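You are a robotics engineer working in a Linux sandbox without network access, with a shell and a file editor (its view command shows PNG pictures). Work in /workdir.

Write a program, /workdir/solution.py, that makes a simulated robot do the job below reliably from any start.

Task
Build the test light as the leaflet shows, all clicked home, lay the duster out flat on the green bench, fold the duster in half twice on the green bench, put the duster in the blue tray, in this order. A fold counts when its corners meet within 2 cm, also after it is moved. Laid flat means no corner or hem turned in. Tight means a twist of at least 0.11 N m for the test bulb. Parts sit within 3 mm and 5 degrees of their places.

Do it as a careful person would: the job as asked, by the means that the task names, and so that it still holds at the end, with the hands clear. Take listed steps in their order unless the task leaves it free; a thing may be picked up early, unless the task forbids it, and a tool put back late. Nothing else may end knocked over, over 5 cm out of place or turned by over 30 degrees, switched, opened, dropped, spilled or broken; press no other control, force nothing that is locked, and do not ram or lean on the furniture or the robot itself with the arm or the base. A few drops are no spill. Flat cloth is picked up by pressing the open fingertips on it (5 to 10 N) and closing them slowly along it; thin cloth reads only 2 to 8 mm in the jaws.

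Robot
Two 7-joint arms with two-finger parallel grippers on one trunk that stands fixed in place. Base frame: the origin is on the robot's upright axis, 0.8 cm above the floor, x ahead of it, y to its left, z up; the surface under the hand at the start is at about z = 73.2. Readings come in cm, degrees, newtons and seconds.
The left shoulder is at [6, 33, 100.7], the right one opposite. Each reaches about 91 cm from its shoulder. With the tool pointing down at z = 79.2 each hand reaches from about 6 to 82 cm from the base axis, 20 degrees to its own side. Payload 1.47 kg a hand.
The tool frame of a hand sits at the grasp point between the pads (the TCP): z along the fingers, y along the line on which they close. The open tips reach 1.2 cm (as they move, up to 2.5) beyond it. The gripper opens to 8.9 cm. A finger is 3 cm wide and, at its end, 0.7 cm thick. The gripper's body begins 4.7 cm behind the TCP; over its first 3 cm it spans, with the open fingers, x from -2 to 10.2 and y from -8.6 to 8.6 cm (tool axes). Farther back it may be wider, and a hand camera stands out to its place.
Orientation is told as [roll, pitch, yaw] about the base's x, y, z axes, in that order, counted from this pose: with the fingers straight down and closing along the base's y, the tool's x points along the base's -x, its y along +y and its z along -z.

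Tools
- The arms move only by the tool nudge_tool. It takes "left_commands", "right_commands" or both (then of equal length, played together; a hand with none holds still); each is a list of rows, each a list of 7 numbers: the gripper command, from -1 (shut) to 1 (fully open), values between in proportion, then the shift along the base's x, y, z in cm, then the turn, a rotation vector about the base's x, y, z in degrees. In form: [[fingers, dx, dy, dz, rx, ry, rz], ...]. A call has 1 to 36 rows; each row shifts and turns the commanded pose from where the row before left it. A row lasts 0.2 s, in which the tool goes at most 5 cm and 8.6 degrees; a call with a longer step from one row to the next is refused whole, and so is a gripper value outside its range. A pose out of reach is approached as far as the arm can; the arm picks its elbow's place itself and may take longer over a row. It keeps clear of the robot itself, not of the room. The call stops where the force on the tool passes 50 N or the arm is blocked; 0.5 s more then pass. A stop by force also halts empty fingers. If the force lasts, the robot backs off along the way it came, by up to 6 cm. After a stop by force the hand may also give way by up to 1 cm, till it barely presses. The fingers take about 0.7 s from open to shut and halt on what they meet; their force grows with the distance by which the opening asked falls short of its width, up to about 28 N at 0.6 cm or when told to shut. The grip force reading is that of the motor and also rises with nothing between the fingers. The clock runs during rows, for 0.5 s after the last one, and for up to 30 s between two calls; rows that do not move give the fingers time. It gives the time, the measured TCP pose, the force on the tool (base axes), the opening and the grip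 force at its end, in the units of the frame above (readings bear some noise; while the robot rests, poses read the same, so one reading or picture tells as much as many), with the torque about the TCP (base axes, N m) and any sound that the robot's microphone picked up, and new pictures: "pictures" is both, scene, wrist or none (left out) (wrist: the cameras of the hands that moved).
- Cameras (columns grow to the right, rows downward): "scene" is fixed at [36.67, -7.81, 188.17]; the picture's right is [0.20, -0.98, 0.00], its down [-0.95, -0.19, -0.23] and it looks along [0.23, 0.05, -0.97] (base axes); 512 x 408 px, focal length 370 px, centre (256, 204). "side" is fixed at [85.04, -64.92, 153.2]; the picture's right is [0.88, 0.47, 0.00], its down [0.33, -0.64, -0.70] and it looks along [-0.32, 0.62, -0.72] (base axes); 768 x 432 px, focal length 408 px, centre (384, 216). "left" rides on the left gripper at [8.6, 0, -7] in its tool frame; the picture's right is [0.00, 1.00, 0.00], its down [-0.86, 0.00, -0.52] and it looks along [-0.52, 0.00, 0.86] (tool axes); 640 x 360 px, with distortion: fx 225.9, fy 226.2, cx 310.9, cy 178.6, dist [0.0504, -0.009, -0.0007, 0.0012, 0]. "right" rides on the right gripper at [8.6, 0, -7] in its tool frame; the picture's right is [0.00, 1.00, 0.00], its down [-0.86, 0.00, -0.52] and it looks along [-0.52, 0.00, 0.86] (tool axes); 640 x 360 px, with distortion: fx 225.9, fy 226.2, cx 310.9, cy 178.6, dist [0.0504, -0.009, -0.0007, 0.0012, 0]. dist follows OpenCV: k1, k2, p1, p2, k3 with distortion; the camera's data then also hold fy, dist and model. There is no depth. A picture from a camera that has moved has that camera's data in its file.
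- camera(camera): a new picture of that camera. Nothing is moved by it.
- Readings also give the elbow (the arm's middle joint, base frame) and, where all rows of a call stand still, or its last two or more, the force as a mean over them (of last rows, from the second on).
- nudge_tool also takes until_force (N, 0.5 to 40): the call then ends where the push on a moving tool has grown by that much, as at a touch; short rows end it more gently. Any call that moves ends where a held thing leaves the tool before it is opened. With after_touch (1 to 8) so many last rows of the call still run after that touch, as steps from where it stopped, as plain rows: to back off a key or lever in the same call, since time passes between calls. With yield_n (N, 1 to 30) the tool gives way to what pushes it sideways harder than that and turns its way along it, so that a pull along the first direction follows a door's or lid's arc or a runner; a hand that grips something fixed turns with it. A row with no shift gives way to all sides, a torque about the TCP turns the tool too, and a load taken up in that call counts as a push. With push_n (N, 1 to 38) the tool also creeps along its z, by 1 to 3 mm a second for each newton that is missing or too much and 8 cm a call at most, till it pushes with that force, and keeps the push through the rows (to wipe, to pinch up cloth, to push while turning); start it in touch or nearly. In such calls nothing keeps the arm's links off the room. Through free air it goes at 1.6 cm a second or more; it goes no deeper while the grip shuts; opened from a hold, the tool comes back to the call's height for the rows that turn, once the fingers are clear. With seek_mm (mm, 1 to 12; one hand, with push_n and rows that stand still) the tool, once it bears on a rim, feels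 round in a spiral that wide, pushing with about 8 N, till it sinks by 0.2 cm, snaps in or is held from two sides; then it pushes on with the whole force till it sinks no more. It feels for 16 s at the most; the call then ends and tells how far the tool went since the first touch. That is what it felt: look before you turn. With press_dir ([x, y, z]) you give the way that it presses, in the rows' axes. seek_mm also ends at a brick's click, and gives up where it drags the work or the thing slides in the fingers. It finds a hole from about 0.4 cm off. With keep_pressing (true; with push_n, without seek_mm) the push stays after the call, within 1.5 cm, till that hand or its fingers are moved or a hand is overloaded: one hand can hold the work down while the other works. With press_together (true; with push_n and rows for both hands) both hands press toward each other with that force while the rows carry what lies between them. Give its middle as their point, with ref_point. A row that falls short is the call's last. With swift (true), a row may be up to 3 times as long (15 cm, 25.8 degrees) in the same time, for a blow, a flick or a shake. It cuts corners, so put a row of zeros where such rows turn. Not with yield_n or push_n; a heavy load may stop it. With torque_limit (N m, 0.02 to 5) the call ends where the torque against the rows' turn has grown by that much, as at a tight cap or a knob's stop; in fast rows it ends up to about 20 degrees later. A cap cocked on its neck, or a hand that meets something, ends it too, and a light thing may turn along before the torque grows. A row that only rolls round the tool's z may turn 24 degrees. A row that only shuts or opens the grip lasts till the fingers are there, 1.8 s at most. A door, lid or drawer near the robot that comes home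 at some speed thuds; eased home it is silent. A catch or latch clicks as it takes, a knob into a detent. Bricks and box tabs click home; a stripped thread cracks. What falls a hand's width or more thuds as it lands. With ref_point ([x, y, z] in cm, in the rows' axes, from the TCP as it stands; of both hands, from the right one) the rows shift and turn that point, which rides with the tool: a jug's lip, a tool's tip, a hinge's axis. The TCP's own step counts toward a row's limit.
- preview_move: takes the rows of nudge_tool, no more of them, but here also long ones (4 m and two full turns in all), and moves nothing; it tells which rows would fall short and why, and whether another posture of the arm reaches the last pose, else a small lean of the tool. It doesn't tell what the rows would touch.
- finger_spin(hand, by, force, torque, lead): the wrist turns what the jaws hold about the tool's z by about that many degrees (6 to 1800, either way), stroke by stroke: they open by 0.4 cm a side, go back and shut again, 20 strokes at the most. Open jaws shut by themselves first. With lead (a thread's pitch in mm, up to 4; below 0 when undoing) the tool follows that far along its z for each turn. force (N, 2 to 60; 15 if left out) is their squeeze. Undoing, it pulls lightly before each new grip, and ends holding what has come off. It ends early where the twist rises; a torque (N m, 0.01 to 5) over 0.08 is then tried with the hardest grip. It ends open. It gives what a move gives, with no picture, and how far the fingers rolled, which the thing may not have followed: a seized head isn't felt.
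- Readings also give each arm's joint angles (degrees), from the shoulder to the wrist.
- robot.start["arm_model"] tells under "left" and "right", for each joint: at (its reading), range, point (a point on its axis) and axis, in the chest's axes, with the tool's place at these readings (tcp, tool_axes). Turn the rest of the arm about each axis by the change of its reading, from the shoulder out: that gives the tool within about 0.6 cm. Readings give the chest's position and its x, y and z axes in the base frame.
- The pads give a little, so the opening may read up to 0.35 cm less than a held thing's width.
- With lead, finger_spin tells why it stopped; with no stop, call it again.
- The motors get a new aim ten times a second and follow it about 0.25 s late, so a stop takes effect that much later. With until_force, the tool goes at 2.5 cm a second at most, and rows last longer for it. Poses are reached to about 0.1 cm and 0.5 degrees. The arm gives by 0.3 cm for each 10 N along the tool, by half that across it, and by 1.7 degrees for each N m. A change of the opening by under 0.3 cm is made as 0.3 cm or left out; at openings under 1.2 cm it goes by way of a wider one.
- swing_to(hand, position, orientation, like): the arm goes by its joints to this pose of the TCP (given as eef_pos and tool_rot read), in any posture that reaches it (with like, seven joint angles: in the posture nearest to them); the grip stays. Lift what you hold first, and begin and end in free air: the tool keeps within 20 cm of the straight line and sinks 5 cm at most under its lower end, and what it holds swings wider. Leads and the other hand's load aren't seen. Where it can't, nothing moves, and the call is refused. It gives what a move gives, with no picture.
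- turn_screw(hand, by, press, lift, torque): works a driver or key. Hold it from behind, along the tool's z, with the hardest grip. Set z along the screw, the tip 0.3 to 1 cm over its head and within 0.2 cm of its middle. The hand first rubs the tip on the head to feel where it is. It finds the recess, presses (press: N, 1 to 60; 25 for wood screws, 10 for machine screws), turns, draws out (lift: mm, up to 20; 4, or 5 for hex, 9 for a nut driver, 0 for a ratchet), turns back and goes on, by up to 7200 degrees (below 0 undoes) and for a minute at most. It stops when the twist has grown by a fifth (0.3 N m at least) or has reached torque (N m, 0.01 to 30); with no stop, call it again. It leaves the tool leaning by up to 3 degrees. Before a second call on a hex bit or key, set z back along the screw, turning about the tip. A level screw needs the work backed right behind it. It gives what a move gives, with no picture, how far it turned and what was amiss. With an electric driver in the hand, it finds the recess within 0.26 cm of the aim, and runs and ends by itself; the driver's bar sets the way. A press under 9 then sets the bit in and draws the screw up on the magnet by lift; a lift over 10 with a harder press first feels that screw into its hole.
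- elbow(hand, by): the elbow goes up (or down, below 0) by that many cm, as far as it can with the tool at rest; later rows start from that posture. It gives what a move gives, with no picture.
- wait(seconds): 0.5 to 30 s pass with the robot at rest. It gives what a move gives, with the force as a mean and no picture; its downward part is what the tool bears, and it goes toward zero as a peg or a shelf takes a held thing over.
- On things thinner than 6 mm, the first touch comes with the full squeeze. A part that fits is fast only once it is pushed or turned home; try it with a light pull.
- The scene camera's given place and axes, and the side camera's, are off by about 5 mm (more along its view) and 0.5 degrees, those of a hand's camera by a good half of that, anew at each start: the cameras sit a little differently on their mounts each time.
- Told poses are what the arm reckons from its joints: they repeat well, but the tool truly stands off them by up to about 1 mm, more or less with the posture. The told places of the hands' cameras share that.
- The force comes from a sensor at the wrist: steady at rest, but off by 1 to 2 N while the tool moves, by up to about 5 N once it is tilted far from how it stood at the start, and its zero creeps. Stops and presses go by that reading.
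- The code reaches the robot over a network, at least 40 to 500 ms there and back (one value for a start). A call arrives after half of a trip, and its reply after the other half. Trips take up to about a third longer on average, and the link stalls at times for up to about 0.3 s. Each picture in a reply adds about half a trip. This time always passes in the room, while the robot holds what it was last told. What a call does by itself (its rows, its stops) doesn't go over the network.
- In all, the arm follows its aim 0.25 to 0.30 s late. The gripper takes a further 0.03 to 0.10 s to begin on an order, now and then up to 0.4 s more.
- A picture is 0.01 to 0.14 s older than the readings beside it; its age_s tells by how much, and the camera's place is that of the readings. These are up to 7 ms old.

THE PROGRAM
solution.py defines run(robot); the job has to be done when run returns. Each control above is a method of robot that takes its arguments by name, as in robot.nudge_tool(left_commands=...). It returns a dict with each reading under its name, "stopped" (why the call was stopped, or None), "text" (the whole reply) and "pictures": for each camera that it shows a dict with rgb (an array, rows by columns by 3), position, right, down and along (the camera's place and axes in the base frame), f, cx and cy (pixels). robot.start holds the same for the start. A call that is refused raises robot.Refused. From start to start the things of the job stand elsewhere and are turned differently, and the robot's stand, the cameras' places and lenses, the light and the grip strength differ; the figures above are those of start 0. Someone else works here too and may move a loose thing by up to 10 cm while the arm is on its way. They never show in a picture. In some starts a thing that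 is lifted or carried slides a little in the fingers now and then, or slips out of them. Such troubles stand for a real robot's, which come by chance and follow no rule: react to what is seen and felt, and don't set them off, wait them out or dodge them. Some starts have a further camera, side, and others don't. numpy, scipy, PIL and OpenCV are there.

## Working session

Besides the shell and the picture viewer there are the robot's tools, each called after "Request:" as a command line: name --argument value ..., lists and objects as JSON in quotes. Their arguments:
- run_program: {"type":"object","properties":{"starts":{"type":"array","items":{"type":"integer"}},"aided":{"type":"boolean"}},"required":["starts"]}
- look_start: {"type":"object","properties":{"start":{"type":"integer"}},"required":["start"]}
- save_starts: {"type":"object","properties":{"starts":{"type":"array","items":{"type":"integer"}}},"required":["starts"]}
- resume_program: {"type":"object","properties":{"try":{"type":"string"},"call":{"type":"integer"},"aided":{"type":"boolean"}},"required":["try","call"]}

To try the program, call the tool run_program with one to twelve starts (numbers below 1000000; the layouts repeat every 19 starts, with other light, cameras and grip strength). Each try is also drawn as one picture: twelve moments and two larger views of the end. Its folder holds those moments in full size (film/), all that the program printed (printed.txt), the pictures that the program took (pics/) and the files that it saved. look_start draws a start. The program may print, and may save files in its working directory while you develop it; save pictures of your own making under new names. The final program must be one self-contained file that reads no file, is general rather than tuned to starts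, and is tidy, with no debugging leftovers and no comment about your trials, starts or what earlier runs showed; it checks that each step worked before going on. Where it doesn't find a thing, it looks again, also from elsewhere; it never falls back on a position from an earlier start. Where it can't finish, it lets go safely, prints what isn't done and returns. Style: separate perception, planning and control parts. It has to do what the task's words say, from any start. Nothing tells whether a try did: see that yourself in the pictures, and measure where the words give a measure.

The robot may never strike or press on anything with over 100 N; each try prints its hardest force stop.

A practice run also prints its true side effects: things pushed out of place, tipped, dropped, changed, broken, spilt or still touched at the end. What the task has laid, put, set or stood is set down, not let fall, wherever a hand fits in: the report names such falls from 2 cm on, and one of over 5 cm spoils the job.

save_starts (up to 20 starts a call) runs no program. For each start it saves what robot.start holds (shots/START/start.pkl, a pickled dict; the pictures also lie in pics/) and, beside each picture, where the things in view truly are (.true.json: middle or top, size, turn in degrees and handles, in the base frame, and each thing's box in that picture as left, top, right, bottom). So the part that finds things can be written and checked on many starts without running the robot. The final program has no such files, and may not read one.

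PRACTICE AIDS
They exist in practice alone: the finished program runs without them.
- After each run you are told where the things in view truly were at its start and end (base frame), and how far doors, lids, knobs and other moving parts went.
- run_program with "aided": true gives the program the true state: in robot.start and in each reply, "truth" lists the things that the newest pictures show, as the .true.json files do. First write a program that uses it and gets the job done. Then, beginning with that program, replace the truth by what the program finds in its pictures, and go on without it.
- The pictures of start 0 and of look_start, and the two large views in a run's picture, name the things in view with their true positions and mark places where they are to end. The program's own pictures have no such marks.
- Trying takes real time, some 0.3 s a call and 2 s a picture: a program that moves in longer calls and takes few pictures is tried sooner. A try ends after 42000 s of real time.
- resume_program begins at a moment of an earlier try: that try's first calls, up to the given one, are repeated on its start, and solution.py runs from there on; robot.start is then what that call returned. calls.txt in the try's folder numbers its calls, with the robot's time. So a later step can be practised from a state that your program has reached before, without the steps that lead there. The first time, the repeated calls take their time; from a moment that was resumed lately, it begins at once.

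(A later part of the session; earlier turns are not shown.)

Request:
run_program --starts '[1,7,10,11,14,17,35,26,29,30,33,36]' --aided true

```text
start 1: the program ran to its end; ended at 401 s after 173 calls; force stops 0; side effects: none; picture: runs/074_start1/film.png
truly, at the start (base frame, cm): skirt ring middle [32.5, 29.6, 75.0], turned 155.0 degrees; bulb holder middle [39.8, 10.4, 76.1], turned 42.0 degrees; test bulb middle [64.1, 24.6, 75.9], turned -124.0 degrees; switch module middle [37.6, 18.4, 75.2], turned -50.0 degrees; fuse bridge middle [62.9, 5.2, 74.8], turned -92.0 degrees; pilot neon middle [51.8, 34.4, 74.8], turned 148.0 degrees; probe terminal middle [70.4, 7.7, 74.8], turned -98.0 degrees; duster middle [41.4, 54.1, 75.7], its own corners [[33.3, 58.2, 74.1], [37.4, 51.0, 74.2], [43.9, 49.3, 77.6], [49.5, 61.7, 74.3]], 31% lying open; green bench top [61.6, 4.1, 74.1], turned -86.0 degrees; blue tray top [41.5, 76.4, 74.5], turned -86.0 degrees; solder reel middle [49.0, -8.8, 78.4], turned -86.0 degrees; folded beige shorts middle [45.9, -11.6, 76.5], turned -85.0 degrees; folded beige shorts middle [44.2, -13.2, 74.8], turned -87.0 degrees; red tape middle [43.1, -17.7, 78.2], turned -86.0 degrees; dish middle [67.9, -13.5, 75.2], turned -86.0 degrees; blue tray middle [41.5, 76.4, 75.5], turned -86.0 degrees
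truly, at the end (base frame, cm): skirt ring middle [32.5, 29.6, 75.0], turned 155.0 degrees; bulb holder middle [39.8, 10.4, 76.1], turned 42.0 degrees; test bulb middle [64.1, 24.6, 75.9], turned -124.0 degrees; switch module middle [37.6, 18.4, 75.2], turned -50.0 degrees; fuse bridge middle [62.9, 5.2, 74.8], turned -92.0 degrees; pilot neon middle [51.8, 31.7, 74.8], turned 94.0 degrees; probe terminal middle [70.4, 7.7, 74.8], turned -98.0 degrees; duster middle [42.0, 75.9, 75.7], its own corners [[36.4, 81.2, 74.7], [37.5, 80.8, 75.4], [35.3, 80.9, 75.3], [38.0, 82.7, 74.5]], 21% lying open; green bench top [61.6, 4.1, 74.1], turned -86.0 degrees; blue tray top [41.5, 76.4, 74.5], turned -86.0 degrees; blue tray middle [41.5, 76.4, 75.5], turned -86.0 degrees; red tape middle [43.1, -17.7, 78.2], turned -86.0 degrees; solder reel middle [49.0, -8.8, 78.4], turned -86.0 degrees; folded beige shorts middle [45.9, -11.6, 76.5], turned -85.0 degrees; folded beige shorts middle [44.2, -13.2, 74.8], turned -87.0 degrees; dish middle [67.9, -13.5, 75.2], turned -86.0 degrees

start 7: the program ran to its end; ended at 957 s after 465 calls; force stops 0; side effects: none; picture: runs/074_start7/film.png
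truly, at the start (base frame, cm): skirt ring middle [37.2, 1.5, 74.5], turned 119.0 degrees; bulb holder middle [36.5, -6.6, 75.6], turned 66.0 degrees; test bulb middle [56.5, -0.3, 75.5], turned -125.0 degrees; switch module middle [43.1, -7.6, 74.8], turned 42.0 degrees; fuse bridge middle [68.3, -15.0, 74.3], turned 59.0 degrees; pilot neon middle [60.3, -22.5, 74.3], turned -152.0 degrees; probe terminal middle [60.8, -13.8, 74.3], turned -110.0 degrees; duster middle [45.6, 19.7, 75.5], its own corners [[35.0, 22.8, 73.7], [42.5, 15.8, 73.7], [50.0, 7.5, 74.9], [48.8, 27.8, 73.8]], 32% lying open; green bench top [67.4, -26.0, 73.6], turned -79.0 degrees; blue tray top [39.1, 43.4, 74.0], turned -79.0 degrees; solder reel middle [56.4, -40.3, 77.9], turned -79.0 degrees; folded beige shorts middle [53.7, -43.4, 76.0], turned -78.0 degrees; folded beige shorts middle [52.1, -45.2, 74.4], turned -81.0 degrees; red tape middle [51.6, -49.8, 77.8], turned -79.0 degrees; dish middle [75.7, -42.7, 74.7], turned -79.0 degrees; blue tray middle [39.1, 43.4, 75.0], turned -79.0 degrees
truly, at the end (base frame, cm): skirt ring middle [37.2, -2.6, 74.5], turned 151.0 degrees; bulb holder middle [36.5, -6.7, 75.6], turned 66.0 degrees; test bulb middle [67.1, 3.0, 75.5], turned 101.0 degrees; switch module middle [43.1, -7.6, 74.8], turned 42.0 degrees; fuse bridge middle [68.3, -15.0, 74.3], turned 59.0 degrees; pilot neon middle [60.3, -22.5, 74.3], turned -152.0 degrees; probe terminal middle [60.8, -13.8, 74.3], turned -110.0 degrees; duster middle [44.8, 19.1, 73.7], its own corners [[30.6, 31.6, 73.8], [32.6, 7.0, 73.7], [58.0, 5.5, 73.8], [58.4, 32.9, 73.9]], 99% lying open; green bench top [67.4, -26.0, 73.6], turned -79.0 degrees; blue tray top [39.1, 43.4,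 74.0], turned -79.0 degrees; red tape middle [51.6, -49.8, 77.8], turned -79.0 degrees; blue tray middle [39.1, 43.4, 75.0], turned -79.0 degrees; folded beige shorts middle [53.7, -43.4, 76.0], turned -78.0 degrees; solder reel middle [56.4, -40.3, 77.9], turned -79.0 degrees; folded beige shorts middle [52.1, -45.2, 74.4], turned -81.0 degrees; leaflet middle [82.2, 5.5, 86.9], turned -76.0 degrees

start 10: the program ran to its end; ended at 354 s after 156 calls; force stops 0; side effects: none; picture: runs/074_start10/film.png
truly, at the start (base frame, cm): skirt ring middle [42.9, -14.4, 73.9], turned -165.0 degrees; bulb holder middle [73.3, -5.7, 75.0], turned 55.0 degrees; test bulb middle [46.6, 0.5, 75.0], turned 160.0 degrees; switch module middle [69.5, -13.2, 74.2], turned 115.0 degrees; fuse bridge middle [62.4, 3.1, 73.7], turned 36.0 degrees; pilot neon middle [49.5, -9.0, 73.7], turned 156.0 degrees; probe terminal middle [60.5, -23.7, 73.7], turned 92.0 degrees; duster middle [54.9, 20.9, 74.7], its own corners [[49.1, 29.4, 73.1], [50.1, 19.6, 73.2], [55.7, 14.1, 75.4], [60.2, 25.5, 73.1]], 30% lying open; green bench top [65.2, -29.4, 73.0], turned -98.0 degrees; blue tray top [61.2, 45.5, 73.4], turned -98.0 degrees; solder reel middle [50.1, -39.3, 77.4], turned -98.0 degrees; folded beige shorts middle [46.5, -41.3, 75.4], turned -97.0 degrees; folded beige shorts middle [44.5, -42.5, 73.8], turned -100.0 degrees; leaflet middle [89.4, -8.0, 86.3], turned -93.0 degrees; red tape middle [42.4, -46.7, 77.2], turned -98.0 degrees; dish middle [67.5, -47.9, 74.1], turned -98.0 degrees
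truly, at the end (base frame, cm): skirt ring middle [42.9, -14.4, 73.9], turned -165.0 degrees; bulb holder middle [73.3, -5.7, 75.0], turned 55.0 degrees; test bulb middle [47.5, -0.3, 75.0], turned -90.0 degrees; switch module middle [69.5, -13.2, 74.2], turned 115.0 degrees; fuse bridge middle [63.0, 1.5, 73.7], turned 1.0 degrees; pilot neon middle [49.5, -9.0, 73.7], turned 156.0 degrees; probe terminal middle [60.5, -23.7, 73.7], turned 92.0 degrees; duster middle [61.0, 45.3, 74.3], its own corners [[57.6, 52.0, 73.9], [57.2, 51.6, 73.7], [58.0, 53.3, 73.5], [57.6, 51.9, 73.8]], 22% lying open; green bench top [65.2, -29.4, 73.0], turned -98.0 degrees; blue tray top [61.2, 45.5, 73.4], turned -98.0 degrees; blue tray middle [61.2, 45.5, 74.4], turned -98.0 degrees; red tape middle [42.4, -46.7, 77.2], turned -98.0 degrees; folded beige shorts middle [46.5, -41.3, 75.4], turned -97.0 degrees; solder reel middle [50.1, -39.3, 77.4], turned -98.0 degrees; folded beige shorts middle [44.5, -42.5, 73.8], turned -100.0 degrees; dish middle [67.5, -47.9, 74.1], turned -98.0 degrees

start 11: the program ran to its end; ended at 360 s after 201 calls; force stops 0; side effects: none; picture: runs/074_start11/film.png
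truly, at the start (base frame, cm): skirt ring middle [35.9, -21.2, 75.3], turned 96.0 degrees; bulb holder middle [44.4, -2.1, 76.4], turned -153.0 degrees; test bulb middle [34.5, -3.5, 76.4], turned 70.0 degrees; switch module middle [68.8, -32.8, 75.6], turned 175.0 degrees; fuse bridge middle [61.7, -29.8, 75.1], turned 31.0 degrees; pilot neon middle [65.5, -24.1, 75.1], turned 109.0 degrees; probe terminal middle [40.8, -16.2, 75.1], turned 130.0 degrees; duster middle [57.9, 16.5, 75.9], its own corners [[50.1, 24.4, 75.3], [51.9, 14.6, 74.6], [54.8, 2.4, 76.8], [66.1, 21.0, 74.5]], 36% lying open; green bench top [59.5, -35.9, 74.4], turned -101.0 degrees; blue tray top [59.2, 39.1, 74.8], turned -101.0 degrees; solder reel middle [43.9, -45.1, 78.8], turned -101.0 degrees; folded beige shorts middle [40.2, -46.9, 76.8], turned -100.0 degrees; folded beige shorts middle [38.0, -48.0, 75.2], turned -103.0 degrees; red tape middle [35.8, -52.1, 78.6], turned -101.0 degrees
truly, at the end (base frame, cm): skirt ring middle [35.9, -21.2, 75.3], turned 96.0 degrees; bulb holder middle [44.4, -2.1, 76.4], turned -153.0 degrees; test bulb middle [34.5, -3.5, 76.4], turned 70.0 degrees; switch module middle [68.8, -32.8, 75.6], turned 175.0 degrees; fuse bridge middle [61.7, -29.8, 75.1], turned 31.0 degrees; pilot neon middle [65.5, -24.1, 75.1], turned 109.0 degrees; probe terminal middle [40.8, -16.2, 75.1], turned 130.0 degrees; duster middle [59.7, 38.6, 75.6], its own corners [[65.9, 43.4, 74.9], [63.4, 47.2, 74.9], [64.7, 44.7, 74.9], [65.1, 42.5, 75.1]], 21% lying open; green bench top [59.5, -35.9, 74.4], turned -101.0 degrees; blue tray top [59.2, 39.1, 74.8], turned -101.0 degrees; blue tray middle [59.2, 39.1, 75.8], turned -101.0 degrees; red tape middle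 [35.8, -52.1, 78.6], turned -101.0 degrees; solder reel middle [43.9, -45.1, 78.8], turned -101.0 degrees; folded beige shorts middle [40.2, -46.9, 76.8], turned -100.0 degrees; folded beige shorts middle [38.0, -48.0, 75.2], turned -103.0 degrees; dish middle [60.8, -54.6, 75.5], turned -101.0 degrees
The duster: there is no clear way for the hand; looking again.

start 14: the program ran to its end; ended at 322 s after 167 calls; force stops 0; side effects: none; picture: runs/074_start14/film.png
truly, at the start (base frame, cm): skirt ring middle [37.0, -24.7, 75.6], turned 80.0 degrees; bulb holder middle [64.5, -8.6, 76.7], turned -143.0 degrees; test bulb middle [70.1, -20.8, 76.6], turned 147.0 degrees; switch module middle [44.7, -21.5, 75.9], turned -136.0 degrees; fuse bridge middle [71.9, -13.7, 75.4], turned -174.0 degrees; pilot neon middle [58.8, -35.2, 75.4], turned -47.0 degrees; probe terminal middle [67.3, -30.9, 75.4], turned -88.0 degrees; duster middle [55.6, 7.5, 76.3], its own corners [[47.0, 13.5, 74.8], [50.4, 4.1, 74.8], [54.2, -4.2, 76.1], [63.9, 14.2, 74.8]], 32% lying open; green bench top [65.5, -41.6, 74.7], turned -94.0 degrees; blue tray top [55.8, 32.8, 75.1], turned -94.0 degrees; solder reel middle [51.2, -52.6, 79.1], turned -94.0 degrees; folded beige shorts middle [47.7, -55.0, 77.2], turned -93.0 degrees; folded beige shorts middle [45.8, -56.3, 75.5], turned -95.0 degrees; red tape middle [44.1, -60.6, 78.9], turned -94.0 degrees; dish middle [69.2, -59.9, 75.8], turned -94.0 degrees; blue tray middle [55.8, 32.8, 76.1], turned -94.0 degrees
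truly, at the end (base frame, cm): skirt ring middle [37.0, -24.7, 75.6], turned 80.0 degrees; bulb holder middle [64.5, -8.6, 76.7], turned -143.0 degrees; test bulb middle [70.1, -20.8, 76.6], turned 147.0 degrees; switch module middle [44.7, -21.5, 75.9], turned -136.0 degrees; fuse bridge middle [71.9, -13.7, 75.4], turned -174.0 degrees; pilot neon middle [58.8, -35.2, 75.4], turned -47.0 degrees; probe terminal middle [67.3, -30.9, 75.4], turned -88.0 degrees; duster middle [53.5, 13.6, 75.2], its own corners [[47.7, 19.4, 75.1], [46.3, 18.5, 75.2], [47.7, 22.3, 74.9], [47.4, 19.8, 74.9]], 27% lying open; green bench top [65.5, -41.6, 74.7], turned -94.0 degrees; blue tray top [55.8, 32.8, 75.1], turned -94.0 degrees; red tape middle [44.1, -60.6, 78.9], turned -94.0 degrees; blue tray middle [55.8, 32.8, 76.1], turned -94.0 degrees; folded beige shorts middle [47.7, -55.0, 77.2], turned -93.0 degrees; folded beige shorts middle [45.8, -56.3, 75.5], turned -95.0 degrees; solder reel middle [51.2, -52.6, 79.1], turned -94.0 degrees
The duster: there is no room to drag it; looking again.

start 17: the program ran to its end; ended at 371 s after 178 calls; force stops 0; side effects: none; picture: runs/074_start17/film.png
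truly, at the start (base frame, cm): skirt ring middle [47.5, -20.7, 75.0], turned -105.0 degrees; bulb holder middle [44.0, -10.1, 76.1], turned 86.0 degrees; test bulb middle [66.4, -5.6, 78.0], turned -78.0 degrees; switch module middle [49.1, -14.3, 75.2], turned -2.0 degrees; fuse bridge middle [70.8, 1.2, 74.8], turned 74.0 degrees; pilot neon middle [49.3, -0.8, 74.8], turned -160.0 degrees; probe terminal middle [47.4, -4.8, 74.8], turned -27.0 degrees; duster middle [58.9, 19.4, 75.6], its own corners [[50.6, 23.6, 74.1], [56.0, 15.1, 74.2], [63.3, 19.4, 76.8], [64.8, 29.7, 74.2]], 29% lying open; green bench top [72.4, -30.2, 74.1], turned -90.0 degrees; blue tray top [57.7, 43.3, 74.5], turned -90.0 degrees; solder reel middle [58.9, -42.2, 78.4], turned -90.0 degrees; folded beige shorts middle [55.6, -44.7, 76.5], turned -89.0 degrees; folded beige shorts middle [53.8, -46.2, 74.8], turned -92.0 degrees; red tape middle [52.4, -50.7, 78.2], turned -90.0 degrees; blue tray middle [57.7, 43.3, 75.5], turned -90.0 degrees
truly, at the end (base frame, cm): skirt ring middle [47.5, -20.7, 75.0], turned -105.0 degrees; bulb holder middle [44.0, -10.1, 76.1], turned 86.0 degrees; test bulb middle [66.4, -5.6, 78.0], turned -78.0 degrees; switch module middle [49.1, -14.3, 75.2], turned -2.0 degrees; fuse bridge middle [71.0, 1.1, 74.8], turned 69.0 degrees; pilot neon middle [51.9, -8.0, 74.8], turned 110.0 degrees; probe terminal middle [47.4, -4.8, 74.8], turned -27.0 degrees; duster middle [58.0, 43.1, 75.0], its own corners [[52.6, 50.3, 74.8], [52.6, 49.6, 74.5], [53.4, 51.9, 74.6], [52.8, 50.1, 74.7]], 25% lying open; green bench top [72.4, -30.2, 74.1], turned -90.0 degrees; blue tray top [57.7, 43.3, 74.5], turned -90.0 degrees; blue tray middle [57.7, 43.3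, 75.5], turned -90.0 degrees; red tape middle [52.4, -50.7, 78.2], turned -90.0 degrees; folded beige shorts middle [55.6, -44.7, 76.5], turned -89.0 degrees; folded beige shorts middle [53.8, -46.2, 74.8], turned -92.0 degrees; solder reel middle [58.9, -42.2, 78.4], turned -90.0 degrees

start 35: the program ran to its end; ended at 495 s after 250 calls; force stops 0; side effects: none; picture: runs/074_start35/film.png
truly, at the start (base frame, cm): skirt ring middle [36.4, 0.4, 74.5], turned -64.0 degrees; bulb holder middle [54.6, 24.3, 75.6], turned 142.0 degrees; test bulb middle [41.4, 13.3, 75.5], turned 180.0 degrees; switch module middle [35.3, 30.5, 74.7], turned 71.0 degrees; fuse bridge middle [44.9, 21.2, 74.3], turned 59.0 degrees; pilot neon middle [65.0, 25.9, 74.3], turned 72.0 degrees; probe terminal middle [67.9, 19.6, 74.3], turned -24.0 degrees; duster middle [48.5, 39.1, 75.1], its own corners [[38.8, 40.5, 73.6], [46.3, 34.9, 73.7], [50.8, 37.5, 76.7], [50.8, 50.3, 73.8]], 29% lying open; green bench top [67.2, -4.9, 73.6], turned -78.0 degrees; blue tray top [36.8, 63.7, 74.0], turned -78.0 degrees; solder reel middle [56.6, -19.5, 77.9], turned -78.0 degrees; folded beige shorts middle [54.0, -22.7, 76.0], turned -76.0 degrees; folded beige shorts middle [52.5, -24.5, 74.3], turned -79.0 degrees; red tape middle [52.1, -29.2, 77.8], turned -78.0 degrees; blue tray middle [36.8, 63.7, 75.0], turned -78.0 degrees; dish middle [76.0, -21.4, 74.7], turned -78.0 degrees
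truly, at the end (base frame, cm): skirt ring middle [36.4, 0.4, 74.5], turned -64.0 degrees; bulb holder middle [57.6, 23.2, 75.6], turned 62.0 degrees; test bulb middle [41.4, 13.3, 75.5], turned 180.0 degrees; switch module middle [28.8, 27.0, 74.7], turned -20.0 degrees; fuse bridge middle [44.2, 20.4, 74.3], turned 77.0 degrees; pilot neon middle [65.0, 25.9, 74.3], turned 72.0 degrees; probe terminal middle [67.9, 19.6, 74.3], turned -24.0 degrees; duster middle [40.1, 44.1, 74.3], its own corners [[32.5, 47.5, 73.9], [33.3, 49.6, 73.6], [32.4, 50.0, 74.4], [32.5, 48.8, 74.0]], 25% lying open; green bench top [67.2, -4.9, 73.6], turned -78.0 degrees; blue tray top [36.8, 63.7, 74.0], turned -78.0 degrees; blue tray middle [36.8, 63.7, 75.0], turned -78.0 degrees; red tape middle [52.1, -29.2, 77.8], turned -78.0 degrees; folded beige shorts middle [54.0, -22.7, 76.0], turned -76.0 degrees; solder reel middle [56.6, -19.5, 77.9], turned -78.0 degrees; folded beige shorts middle [52.5, -24.5, 74.3], turned -79.0 degrees; dish middle [76.0, -21.4, 74.7], turned -78.0 degrees
The duster: there is no room to drag it; looking again.
The duster: there is no room to drag it; looking again.

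start 26: the program ran to its end; ended at 404 s after 187 calls; force stops 0; side effects: none; picture: runs/074_start26/film.png
truly, at the start (base frame, cm): skirt ring middle [47.0, 3.4, 75.6], turned 119.0 degrees; bulb holder middle [46.3, -4.8, 76.7], turned 66.0 degrees; test bulb middle [66.3, 1.5, 76.5], turned -125.0 degrees; switch module middle [52.9, -5.7, 75.8], turned 42.0 degrees; fuse bridge middle [78.1, -13.1, 75.4], turned 59.0 degrees; pilot neon middle [70.1, -20.6, 75.4], turned -152.0 degrees; probe terminal middle [70.7, -11.9, 75.4], turned -110.0 degrees; duster middle [55.4, 21.6, 76.5], its own corners [[44.8, 24.7, 74.8], [52.3, 17.6, 74.8], [59.9, 9.3, 75.9], [58.6, 29.7, 74.8]], 32% lying open; green bench top [77.3, -24.1, 74.7], turned -79.0 degrees; blue tray top [48.9, 45.3, 75.1], turned -79.0 degrees; solder reel middle [66.2, -38.4, 79.0], turned -79.0 degrees; folded beige shorts middle [63.5, -41.6, 77.1], turned -78.0 degrees; folded beige shorts middle [61.9, -43.4, 75.4], turned -81.0 degrees; red tape middle [61.4, -48.0, 78.8], turned -79.0 degrees; blue tray middle [48.9, 45.3, 76.1], turned -79.0 degrees
truly, at the end (base frame, cm): skirt ring middle [47.0, 1.7, 75.6], turned 129.0 degrees; bulb holder middle [46.3, -4.8, 76.7], turned 66.0 degrees; test bulb middle [66.5, 1.4, 76.5], turned -130.0 degrees; switch module middle [52.9, -5.7, 75.8], turned 42.0 degrees; fuse bridge middle [78.1, -13.1, 75.4], turned 59.0 degrees; pilot neon middle [70.1, -20.6, 75.4], turned -152.0 degrees; probe terminal middle [70.7, -11.9, 75.4], turned -110.0 degrees; duster middle [50.0, 44.6, 76.0], its own corners [[55.0, 38.8, 75.4], [56.3, 40.0, 75.3], [56.5, 38.2, 75.4], [55.1, 39.1, 75.3]], 19% lying open;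 green bench top [77.3, -24.1, 74.7], turned -79.0 degrees; blue tray top [48.9, 45.3, 75.1], turned -79.0 degrees; blue tray middle [48.9, 45.3, 76.1], turned -79.0 degrees; red tape middle [61.4, -48.0, 78.8], turned -79.0 degrees; folded beige shorts middle [63.5, -41.6, 77.1], turned -78.0 degrees; folded beige shorts middle [61.9, -43.4, 75.4], turned -81.0 degrees; solder reel middle [66.2, -38.4, 79.0], turned -79.0 degrees

start 29: the program ran to its end; ended at 223 s after 138 calls; force stops 0; side effects: none; picture: runs/074_start29/film.png
truly, at the start (base frame, cm): skirt ring middle [42.9, -14.4, 73.9], turned -165.0 degrees; bulb holder middle [73.3, -5.7, 75.0], turned 55.0 degrees; test bulb middle [46.6, 0.5, 74.9], turned 160.0 degrees; switch module middle [69.5, -13.2, 74.2], turned 115.0 degrees; fuse bridge middle [62.4, 3.1, 73.7], turned 36.0 degrees; pilot neon middle [49.5, -9.0, 73.7], turned 156.0 degrees; probe terminal middle [60.5, -23.7, 73.7], turned 92.0 degrees; duster middle [54.9, 20.9, 74.7], its own corners [[49.1, 29.4, 73.1], [50.1, 19.6, 73.2], [55.7, 14.1, 75.4], [60.2, 25.5, 73.1]], 30% lying open; green bench top [65.2, -29.4, 73.0], turned -98.0 degrees; blue tray top [61.2, 45.5, 73.4], turned -98.0 degrees; solder reel middle [50.1, -39.3, 77.3], turned -98.0 degrees; folded beige shorts middle [46.5, -41.3, 75.4], turned -97.0 degrees; folded beige shorts middle [44.5, -42.5, 73.8], turned -100.0 degrees; red tape middle [42.4, -46.7, 77.2], turned -98.0 degrees
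truly, at the end (base frame, cm): skirt ring middle [42.9, -14.4, 73.9], turned -165.0 degrees; bulb holder middle [73.3, -5.7, 75.0], turned 55.0 degrees; test bulb middle [48.0, -0.8, 74.9], turned -65.0 degrees; switch module middle [69.5, -13.2, 74.2], turned 115.0 degrees; fuse bridge middle [62.8, 1.7, 73.7], turned 7.0 degrees; pilot neon middle [49.5, -9.0, 73.7], turned 156.0 degrees; probe terminal middle [60.5, -23.7, 73.7], turned 92.0 degrees; duster middle [59.0, 25.9, 73.3], its own corners [[53.1, 32.1, 73.1], [54.3, 34.3, 73.3], [54.9, 35.9, 73.3], [56.3, 33.0, 73.4]], 29% lying open; green bench top [65.2, -29.4, 73.0], turned -98.0 degrees; blue tray top [61.2, 45.5, 73.4], turned -98.0 degrees; red tape middle [42.4, -46.7, 77.2], turned -98.0 degrees; folded beige shorts middle [46.5, -41.3, 75.4], turned -97.0 degrees; solder reel middle [50.1, -39.3, 77.3], turned -98.0 degrees; folded beige shorts middle [44.5, -42.5, 73.8], turned -100.0 degrees; blue tray middle [61.2, 45.5, 74.4], turned -98.0 degrees; dish middle [67.5, -47.9, 74.1], turned -98.0 degrees

start 30: the program ran to its end; ended at 273 s after 163 calls; force stops 0; side effects: none; picture: runs/074_start30/film.png
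truly, at the start (base frame, cm): skirt ring middle [35.9, -21.2, 75.0], turned 96.0 degrees; bulb holder middle [44.4, -2.1, 76.1], turned -153.0 degrees; test bulb middle [34.5, -3.5, 76.0], turned 70.0 degrees; switch module middle [68.8, -32.8, 75.2], turned 175.0 degrees; fuse bridge middle [61.7, -29.8, 74.8], turned 31.0 degrees; pilot neon middle [65.5, -24.1, 74.8], turned 109.0 degrees; probe terminal middle [40.8, -16.2, 74.8], turned 130.0 degrees; duster middle [57.9, 16.5, 75.6], its own corners [[50.1, 24.4, 75.0], [51.9, 14.6, 74.2], [54.8, 2.4, 76.5], [66.1, 21.0, 74.2]], 36% lying open; green bench top [59.5, -35.9, 74.1], turned -101.0 degrees; blue tray top [59.2, 39.1, 74.5], turned -101.0 degrees; solder reel middle [43.9, -45.1, 78.4], turned -101.0 degrees; folded beige shorts middle [40.2, -46.9, 76.5], turned -100.0 degrees; folded beige shorts middle [38.0, -48.0, 74.8], turned -103.0 degrees; red tape middle [35.8, -52.1, 78.3], turned -101.0 degrees; blue tray middle [59.2, 39.1, 75.5], turned -101.0 degrees
truly, at the end (base frame, cm): skirt ring middle [35.9, -21.2, 75.0], turned 96.0 degrees; bulb holder middle [44.4, -2.1, 76.1], turned -153.0 degrees; test bulb middle [34.5, -3.5, 76.0], turned 70.0 degrees; switch module middle [68.8, -32.8, 75.2], turned 175.0 degrees; fuse bridge middle [61.7, -29.8, 74.8], turned 31.0 degrees; pilot neon middle [65.5, -24.1, 74.8], turned 109.0 degrees; probe terminal middle [40.8, -16.2, 74.8], turned 130.0 degrees; duster middle [46.2, 14.3, 74.5], its own corners [[52.1, 26.5, 74.2], [53.7, 27.1, 74.1], [49.2, 0.1, 74.1], [50.3, 0.3, 74.9]], 42% lying open; green bench top [59.5, -35.9, 74.1], turned -101.0 degrees; blue tray top [59.2, 39.1, 74.5], turned -101.0 degrees; red tape middle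 [35.8, -52.1, 78.3], turned -101.0 degrees; solder reel middle [43.9, -45.1, 78.4], turned -101.0 degrees; folded beige shorts middle [40.2, -46.9, 76.5], turned -100.0 degrees; folded beige shorts middle [38.0, -48.0, 74.8], turned -103.0 degrees; dish middle [60.8, -54.6, 75.2], turned -101.0 degrees; blue tray middle [59.2, 39.1, 75.5], turned -101.0 degrees

start 33: the program ran to its end; ended at 303 s after 173 calls; force stops 0; side effects: none; picture: runs/074_start33/film.png
truly, at the start (base frame, cm): skirt ring middle [37.0, -24.7, 75.1], turned 80.0 degrees; bulb holder middle [64.5, -8.6, 76.2], turned -143.0 degrees; test bulb middle [70.1, -20.8, 76.1], turned 147.0 degrees; switch module middle [44.7, -21.5, 75.4], turned -136.0 degrees; fuse bridge middle [71.9, -13.7, 74.9], turned -174.0 degrees; pilot neon middle [58.7, -35.2, 74.9], turned -47.0 degrees; probe terminal middle [67.3, -30.9, 74.9], turned -88.0 degrees; duster middle [55.6, 7.5, 75.8], its own corners [[47.0, 13.5, 74.3], [50.4, 4.1, 74.3], [54.2, -4.2, 75.6], [63.9, 14.2, 74.3]], 32% lying open; green bench top [65.5, -41.6, 74.2], turned -94.0 degrees; blue tray top [55.8, 32.8, 74.6], turned -94.0 degrees; blue tray middle [55.8, 32.8, 75.6], turned -94.0 degrees; solder reel middle [51.2, -52.6, 78.6], turned -94.0 degrees; folded beige shorts middle [47.7, -55.0, 76.7], turned -93.0 degrees; folded beige shorts middle [45.8, -56.3, 75.0], turned -95.0 degrees; red tape middle [44.1, -60.6, 78.4], turned -94.0 degrees
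truly, at the end (base frame, cm): skirt ring middle [37.0, -24.7, 75.1], turned 80.0 degrees; bulb holder middle [64.5, -8.6, 76.2], turned -143.0 degrees; test bulb middle [70.1, -20.8, 76.1], turned 147.0 degrees; switch module middle [44.7, -21.5, 75.4], turned -136.0 degrees; fuse bridge middle [71.9, -13.7, 74.9], turned -174.0 degrees; pilot neon middle [58.7, -35.2, 74.9], turned -47.0 degrees; probe terminal middle [67.3, -30.9, 74.9], turned -88.0 degrees; duster middle [55.4, 32.7, 75.3], its own corners [[50.3, 39.1, 74.9], [49.1, 38.2, 74.7], [49.1, 39.3, 75.3], [50.6, 39.1, 74.9]], 24% lying open; green bench top [65.5, -41.6, 74.2], turned -94.0 degrees; blue tray top [55.8, 32.8, 74.6], turned -94.0 degrees; blue tray middle [55.8, 32.8, 75.6], turned -94.0 degrees; red tape middle [44.1, -60.6, 78.4], turned -94.0 degrees; folded beige shorts middle [47.7, -55.0, 76.7], turned -93.0 degrees; folded beige shorts middle [45.8, -56.3, 75.0], turned -95.0 degrees; solder reel middle [51.2, -52.6, 78.6], turned -94.0 degrees
The duster: there is no room to drag it; looking again.

start 36: the program ran to its end; ended at 249 s after 136 calls; force stops 0; side effects: none; picture: runs/074_start36/film.png
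truly, at the start (base frame, cm): skirt ring middle [47.5, -20.7, 75.0], turned -105.0 degrees; bulb holder middle [44.0, -10.1, 76.1], turned 86.0 degrees; test bulb middle [66.4, -5.6, 78.0], turned -78.0 degrees; switch module middle [49.1, -14.3, 75.2], turned -2.0 degrees; fuse bridge middle [70.8, 1.2, 74.8], turned 74.0 degrees; pilot neon middle [49.3, -0.8, 74.8], turned -160.0 degrees; probe terminal middle [47.4, -4.8, 74.8], turned -27.0 degrees; duster middle [58.9, 19.4, 75.6], its own corners [[50.6, 23.6, 74.1], [56.0, 15.1, 74.2], [63.3, 19.4, 76.9], [64.8, 29.7, 74.2]], 29% lying open; green bench top [72.4, -30.2, 74.1], turned -90.0 degrees; blue tray top [57.7, 43.3, 74.5], turned -90.0 degrees; blue tray middle [57.7, 43.3, 75.5], turned -90.0 degrees; solder reel middle [58.9, -42.2, 78.4], turned -90.0 degrees; folded beige shorts middle [55.6, -44.7, 76.5], turned -89.0 degrees; folded beige shorts middle [53.8, -46.2, 74.8], turned -92.0 degrees; red tape middle [52.4, -50.7, 78.2], turned -90.0 degrees
truly, at the end (base frame, cm): skirt ring middle [47.5, -20.7, 75.0], turned -105.0 degrees; bulb holder middle [44.0, -10.1, 76.1], turned 86.0 degrees; test bulb middle [66.4, -5.6, 78.0], turned -78.0 degrees; switch module middle [49.1, -14.3, 75.2], turned -2.0 degrees; fuse bridge middle [71.1, 0.8, 74.8], turned 67.0 degrees; pilot neon middle [51.0, -5.7, 74.8], turned -70.0 degrees; probe terminal middle [47.4, -4.8, 74.8], turned -27.0 degrees; duster middle [57.6, 15.3, 74.4], its own corners [[52.4, 28.6, 74.5], [51.3, 3.1, 74.5], [50.7, 2.0, 74.1], [51.6, 29.0, 74.1]], 48% lying open; green bench top [72.4, -30.2, 74.1], turned -90.0 degrees; blue tray top [57.7, 43.3, 74.5], turned -90.0 degrees; red tape middle [52.4, -50.7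, 78.2], turned -90.0 degrees; folded beige shorts middle [55.6, -44.7, 76.5], turned -89.0 degrees; solder reel middle [58.9, -42.2, 78.4], turned -90.0 degrees; folded beige shorts middle [53.8, -46.2, 74.8], turned -92.0 degrees; leaflet middle [92.3, -7.5, 87.3], turned -95.0 degrees; dish middle [77.4, -48.2, 75.2], turned -90.0 degrees
```

```bash
cd /workdir; ./cl.sh 074 'look|pinch|before|SHORT|EXC|PRINT|STOP|order' | sed 's/ z .*//' | cut -c1-150
```

```text
== 074_start1 31 50 61 83 91 95 97 #117
 pinch0.36 0.36 #125 al 24.2 -0.4 -1.7 24.2 ac 13.0 12.2 -13.2 -14.1
look 1 #142 f1 1.84 v31 1 a0.97 -6.7 26.7 13.2 13.3 27.3 27.5 -7.1 -6.9 -7.3 -6.0 13.1 12.7 -12.7 -14.0
 order 2 3 0 1
 before #147 al 12.8 14.2 -12.9 -12.5 ac -6.2 -4.9 -5.9 -5.7
 pinch0.32 #148 al 9.5 11.4 -10.6 -9.9 ac -6.7 -5.3 -5.8 -5.7
look 1 #155 f2 3.28 v33 1 a1.06 -3. 35.3 14.8 13.8 13.2 13.9 -7.6 -4.8 -7.6 -6.7 5.4 7.2 5.8 5.8
 before #160 al -9.7 -6.9 -9.8 -8.8 ac 4.0 5.8 4.3 4.3
 pinch0.4 #161 al -8.0 -5.4 -7.7 -5.0 ac 3.6 5.4 3.6 3.7
 # 163 nudge_tool STOPPED stopped in row 1 left hand: the held thing left the tool; the commanded pose is now the measured one
 before #165 al -7.5 -4.9 -7.3 -5.8 ac 3.8 5.7 4.0 4.0
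 pinch0.43 #166 al -5.2 -2.8 -4.3 -3.0 ac 3.7 5.6 4.2 3.4
look 1 #173 f2 3.34 v35 0 a0.74 -2.7 54.5  2. 11.3 12.1 3.3 -5.5 -2.7 -4.4 -3.3 5.6 7.1 5.7 5.2
== 074_start10 30 50 92 92 97 #101
 pinch0.2 0.23 #109 al -0.4 -0.2 24.1 24.1 ac 13.7 -13.6 -13.9 13.4
look 10 #126 f1 0.36 v29 1 a0.99 -7. 28.3 13.3 13.3 27.2 27.5 -6.8 -6.4 -6.7 -6.8 13.5 -13.8 -13.9 13.5
 order 1 2 3 0
 before #131 al 14.3 14.3 -13.0 -13.0 ac -5.2 -5.5 -5.6 -5.6
 pinch0.23 #132 al 11.2 12.2 -10.6 -10.6 ac -5.2 -5.1 -5.7 -5.8
look 10 #139 f2 1.81 v31 1 a1.03 -2.9 35.5 13.7 13.5 14.6 13.3 -6.5 -5.9 -6.7 -6.6 5.8 7.5 5.9 6.0
 before #144 al -8.7 -8.2 -9.0 -8.9 ac 4.3 6.0 4.4 4.5
 pinch0.94 #145 al -6.3 -5.6 -6.4 -5.4 ac 4.4 6.2 4.5 4.8
 before #148 al -7.5 -7.0 -7.7 -7.4 ac 4.2 6.0 4.2 4.4
 pinch0.66 #149 al -3.9 -3.2 -4.0 -3.5 ac 4.7 6.5 4.7 4.8
look 10 #156 f2 1.89 v33 0 a0.82 -1.9 54.7 12.3 8.9 14.1 9.7 -5.8 -5.5 -5.5 -5.5 5.0 6.9 5.4 5.5
== 074_start11 36 47 55 70 86 95 97 94 98 #141
 pinch0.22 0.22 #149 al -0.3 24.5 24.9 -0.2 ac -13.5 -13.6 13.8 12.8
look 11 #166 f1 1.85 v35 1 a0.98 -10.6 27.7 13.4 13.1 26.8 27.7 -7.1 -6.8 -6.8 -5.3 -13.4 -13.6 13.7 12.9
 order 3 2 1 0
 before #171 al 13.4 14.2 -13.1 -12.9 ac 3.9 5.3 5.3 5.6
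 pinch0.41 #172 al 10.2 11.1 -10.4 -9.6 ac 4.0 5.4 4.6 5.5
look 11 #182 f2 4.40 v38 1 a1.00 -2.6 36.7 12.6 13.  13. 12.1 -6.1 -6.4 -5.9 -7.8 -4.6 -5.3 -7.5 -3.5
 before #187 al -8.2 -8.3 -7.4 -10.0 ac -3.1 -3.9 -6.2 -2.1
 pinch0.67 #188 al -5.0 -5.0 -3.5 -5.9 ac -4.3 -5.0 -6.7 -4.1
PRINT #195 The duster: there is no clear way for the hand; looking again.
look 11 #201 f2 5.00 v42 0 a0.77 -1.8 55.3  2.3 10.2 13.7 13.6 -5.6 -5.5 -4.4 -6.5 -2.7 -5.0 -7.6 -3.5
== 074_start14 32 53 78 78 85 88 97 #123
PRINT #84 The duster: there is no room to drag it; looking again.
 pinch0.24 0.24 #131 al -0.1 -0.1 24.6 24.1 ac 13.0 -13.3 -13.8 13.6
look 14 #151 f1 0.95 v36 1 a0.98 -4.1 24.3 13.3 13.1 26.9 27.5 -5.9 -6.7 -6.9 -6.7 13.4 -12.9 -13.8 13.6
 order 1 2 3 0
 before #156 al 13.2 14.2 -13.2 -13.1 ac -5.5 -5.6 -5.4 -4.7
 pinch0.24 #157 al 10.0 12.4 -10.7 -10.3 ac -5.9 -5.9 -5.4 -4.8
look 14 #167 f2 4.06 v39 0 a1.10 -3.4 35.9 10.1 13.7 16.3 13.  -7.0 -5.4 -5.8 -5.6 5.1 8.9 6.4 6.0
== 074_start17 29 46 63 87 96 #109
 pinch0.2 0.32 #117 al -1.4 0.3 24.7 23.9 ac 13.5 -13.3 -13.7 13.5
look 17 #137 f1 0.59 v33 1 a0.99 -4.8 27.8 13.5 13.3 27.4 27.5 -7.1 -6.4 -6.9 -6.6 13.6 -13.6 -13.9 13.3
 order 1 2 3 0
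 before #142 al 14.1 14.4 -12.9 -13.1 ac -5.1 -5.6 -5.3 -5.7
 pinch1.12 #143 al 11.2 11.9 -10.3 -10.5 ac -5.4 -5.8 -5.3 -5.6
 before #146 al 13.3 14.0 -13.3 -13.6 ac -5.1 -5.3 -5.1 -5.5
 pinch1.12 #147 al 10.6 11.8 -10.6 -10.9 ac -5.3 -5.5 -5.3 -5.5
 before #150 al 14.3 15.3 -12.0 -12.4 ac -5.3 -5.3 -5.0 -5.3
 pinch0.88 #151 al 11.3 12.6 -9.1 -9.3 ac -6.2 -6.3 -5.5 -5.6
 before #154 al 12.7 13.9 -12.8 -12.9 ac -5.8 -5.9 -5.1 -5.3
 pinch0.32 #155 al 9.1 10.7 -9.2 -9.2 ac -6.5 -6.6 -6.0 -6.3
look 17 #165 f2 2.48 v36 1 a1.06 -3. 35.7 13.6 13.4 14.8 13.8 -5.8 -5.7 -6.2 -7.1 6.2 8.1 6.2 6.0
 before #170 al -8.1 -8.0 -8.5 -9.2 ac 4.8 6.6 4.8 4.6
 pinch0.59 #171 al -5.0 -4.7 -5.4 -5.1 ac 5.1 6.9 5.1 5.4
look 17 #178 f2 2.44 v38 0 a0.93 -2.1 54.7 12. 13.5 14.1 2.6 -6.5 -6.1 -6.4 -6.6 5.6 8.0 6.1 6.3
== 074_start26 32 51 75 77 92 96 96 95 98 #135
 pinch0.24 0.24 #143 al -0.5 0.3 24.9 23.9 ac 13.7 -13.3 -13.6 13.7
look 26 #160 f1 0.93 v33 1 a1.00 -8. 29.8 13.6 13.3 27.4 27.6 -7.0 -6.5 -7.0 -6.9 13.6 -13.3 -14.1 13.6
 order 1 2 3 0
 before #165 al 14.0 14.8 -12.9 -12.9 ac -5.3 -5.7 -5.7 -5.8
 pinch0.32 #166 al 10.8 12.1 -10.4 -10.5 ac -5.3 -5.7 -5.9 -5.9
look 26 #173 f2 1.71 v35 1 a1.03 -2.8 35.6 13.7 13.4 14.3 13.2 -7.1 -7.3 -6.8 -6.9 5.6 7.3 6.0 6.1
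 before #178 al -9.3 -9.5 -9.0 -9.1 ac 4.1 5.7 4.5 4.5
 pinch0.48 #179 al -6.6 -6.7 -5.6 -5.5 ac 4.3 6.0 4.7 4.8
look 26 #187 f2 1.81 v37 0 a0.71 -1.1 54.3 9.4 9.5  3.4 14.4 4.9 4.8 3.5 3.4 -5.9 -7.7 -6.6 -6.8
== 074_start29 30 50 95 90 97 #100
 pinch0.25 0.29 #108 al -0.4 0.1 24.1 23.9 ac 13.8 -13.1 -13.8 13.6
look 29 #125 f1 1.51 v29 1 a0.98 -6.3 27.7 13.6 13.2 27. 27.8 -7.2 -5.5 -7.0 -6.0 13.3 -13.6 -13.5 13.9
 order 1 2 3 0
 before #130 al 14.3 14.2 -13.3 -12.6 ac -3.9 -5.4 -4.3 -5.6
 pinch0.4 #131 al 11.9 11.7 -10.6 -10.0 ac -4.3 -5.6 -2.5 -4.3
look 29 #138 f2 4.21 v31 0 a1.13 -1.7 35.7 13.1 13.4 16.1 15.1 -6.5 -6.2 -4.2 -7.1 6.7 8.4 5.9 4.3
== 074_start30 36 46 54 72 89 96 96 93 98 #138
 pinch0.21 0.24 #146 al -0.1 24.6 24.9 -0.8 ac -13.0 -13.4 14.0 12.5
look 30 #163 f1 1.71 v34 0 a0.81 -10.3 27.2 13. 8.9 27.5 4.2 -3.8 -5.3 -5.3 -6.4 -14.0 -14.9 12.5 12.1
== 074_start33 32 53 77 77 91 94 97 #122
PRINT #86 The duster: there is no room to drag it; looking again.
 pinch0.23 0.27 #130 al -0.7 -0.1 24.1 24.3 ac 13.5 -12.3 -14.1 13.2
look 33 #147 f1 1.62 v34 1 a1.00 -5. 24.9 13.5 13.2 27.6 27.8 -6.7 -6.2 -6.7 -6.8 13.8 -12.9 -13.8 13.7
 order 1 2 3 0
 before #152 al 13.5 14.5 -13.0 -13.1 ac -5.1 -5.6 -5.6 -5.5
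 pinch0.34 #153 al 9.0 10.2 -10.5 -10.6 ac -6.5 -7.4 -5.7 -5.7
look 33 #160 f2 1.87 v36 1 a1.04 -3.3 35.5 15. 13.4 13.8 13.1 -6.8 -7.5 -5.7 -6.0 5.8 6.5 6.8 6.7
 before #165 al -9.1 -9.7 -7.9 -8.2 ac 4.4 5.1 5.3 5.2
 pinch0.49 #166 al -6.3 -6.7 -5.1 -5.3 ac 4.6 5.6 5.3 5.1
look 33 #173 f2 1.76 v38 0 a0.87 -2.7 54.8  6.3 12.5 13.6 11.4 -6.0 -5.9 -4.5 -4.8 6.1 7.2 6.9 6.9
== 074_start35 29 48 42 42 52 72 80 78 94 96 87 87 90 96 96 96 #211
PRINT #85 The duster: there is no room to drag it; looking again.
PRINT #163 The duster: there is no room to drag it; looking again.
 pinch0.23 0.21 #219 al -0.1 -0.7 24.5 24.0 ac 13.6 -13.3 -12.9 14.1
look 35 #237 f1 2.16 v48 1 a1.00  1.4 26.5 13.4 13.1 28.2 27.8 -7.0 -4.4 -6.6 -6.6 13.3 -13.4 -13.5 13.9
 order 1 2 3 0
 before #242 al 14.1 14.2 -13.2 -12.6 ac -3.6 -5.8 -5.7 -6.1
 pinch0.23 #243 al 11.9 12.0 -10.9 -9.8 ac -3.8 -5.9 -5.5 -5.5
look 35 #250 f2 2.55 v50 0 a1.00 -3.5 35.4 13.5 11.4 15. 12.2 -5.3 -6.1 -6.3 -6.5 6.6 7.2 6.0 4.7
== 074_start36 29 47 59 77 95 #108
 pinch0.17 0.27 #116 al -1.6 0.6 24.4 23.4 ac 12.4 -12.1 -13.7 13.5
look 36 #136 f1 1.32 v33 0 a0.93 -2.3 26.6 10.5 13.3 26.7 23.3 -5.8 -6.1 -6.7 -6.6 13.5 -12.0 -13.1 13.9
== 074_start7 32 48 64 71 88 96 96 85 97 94 95 96 98 98 98 93 98 98 97 93 99 98 97 94 98 99 98 94 98 99 98 94 98 98 97 94 98 99 98 93 98 99 97 95 98 #
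EXC Traceback most recent call last:
```

```bash
cd /workdir; cat > dev/st.py <<'E'
import sys,glob,cv2,numpy as np,re
run,what=sys.argv[1],sys.argv[2:]; rows=[]
for w in what:
    ims=[]
    for r in sorted(glob.glob(f'/workdir/runs/{run}_*')):
        L=[l.split()[4] for l in open(r+'/log.txt') if ' look ' in l]; i=[j for j,x in enumerate(L) if x==w[:2]]; k=int(w[2:] or 0)
        if len(i)>max(k,0): ims.append(cv2.imread(r+'/top%02d.png'%i[k]))
    ims+=[np.zeros_like(ims[0])]*(-len(ims)%6); rows+=[np.hstack(ims[i:i+6]) for i in range(0,len(ims),6)]
cv2.imwrite('/workdir/m.png',np.vstack(rows))
E
python dev/st.py 074 f1 f2 f21
```

```text
(no output)
```

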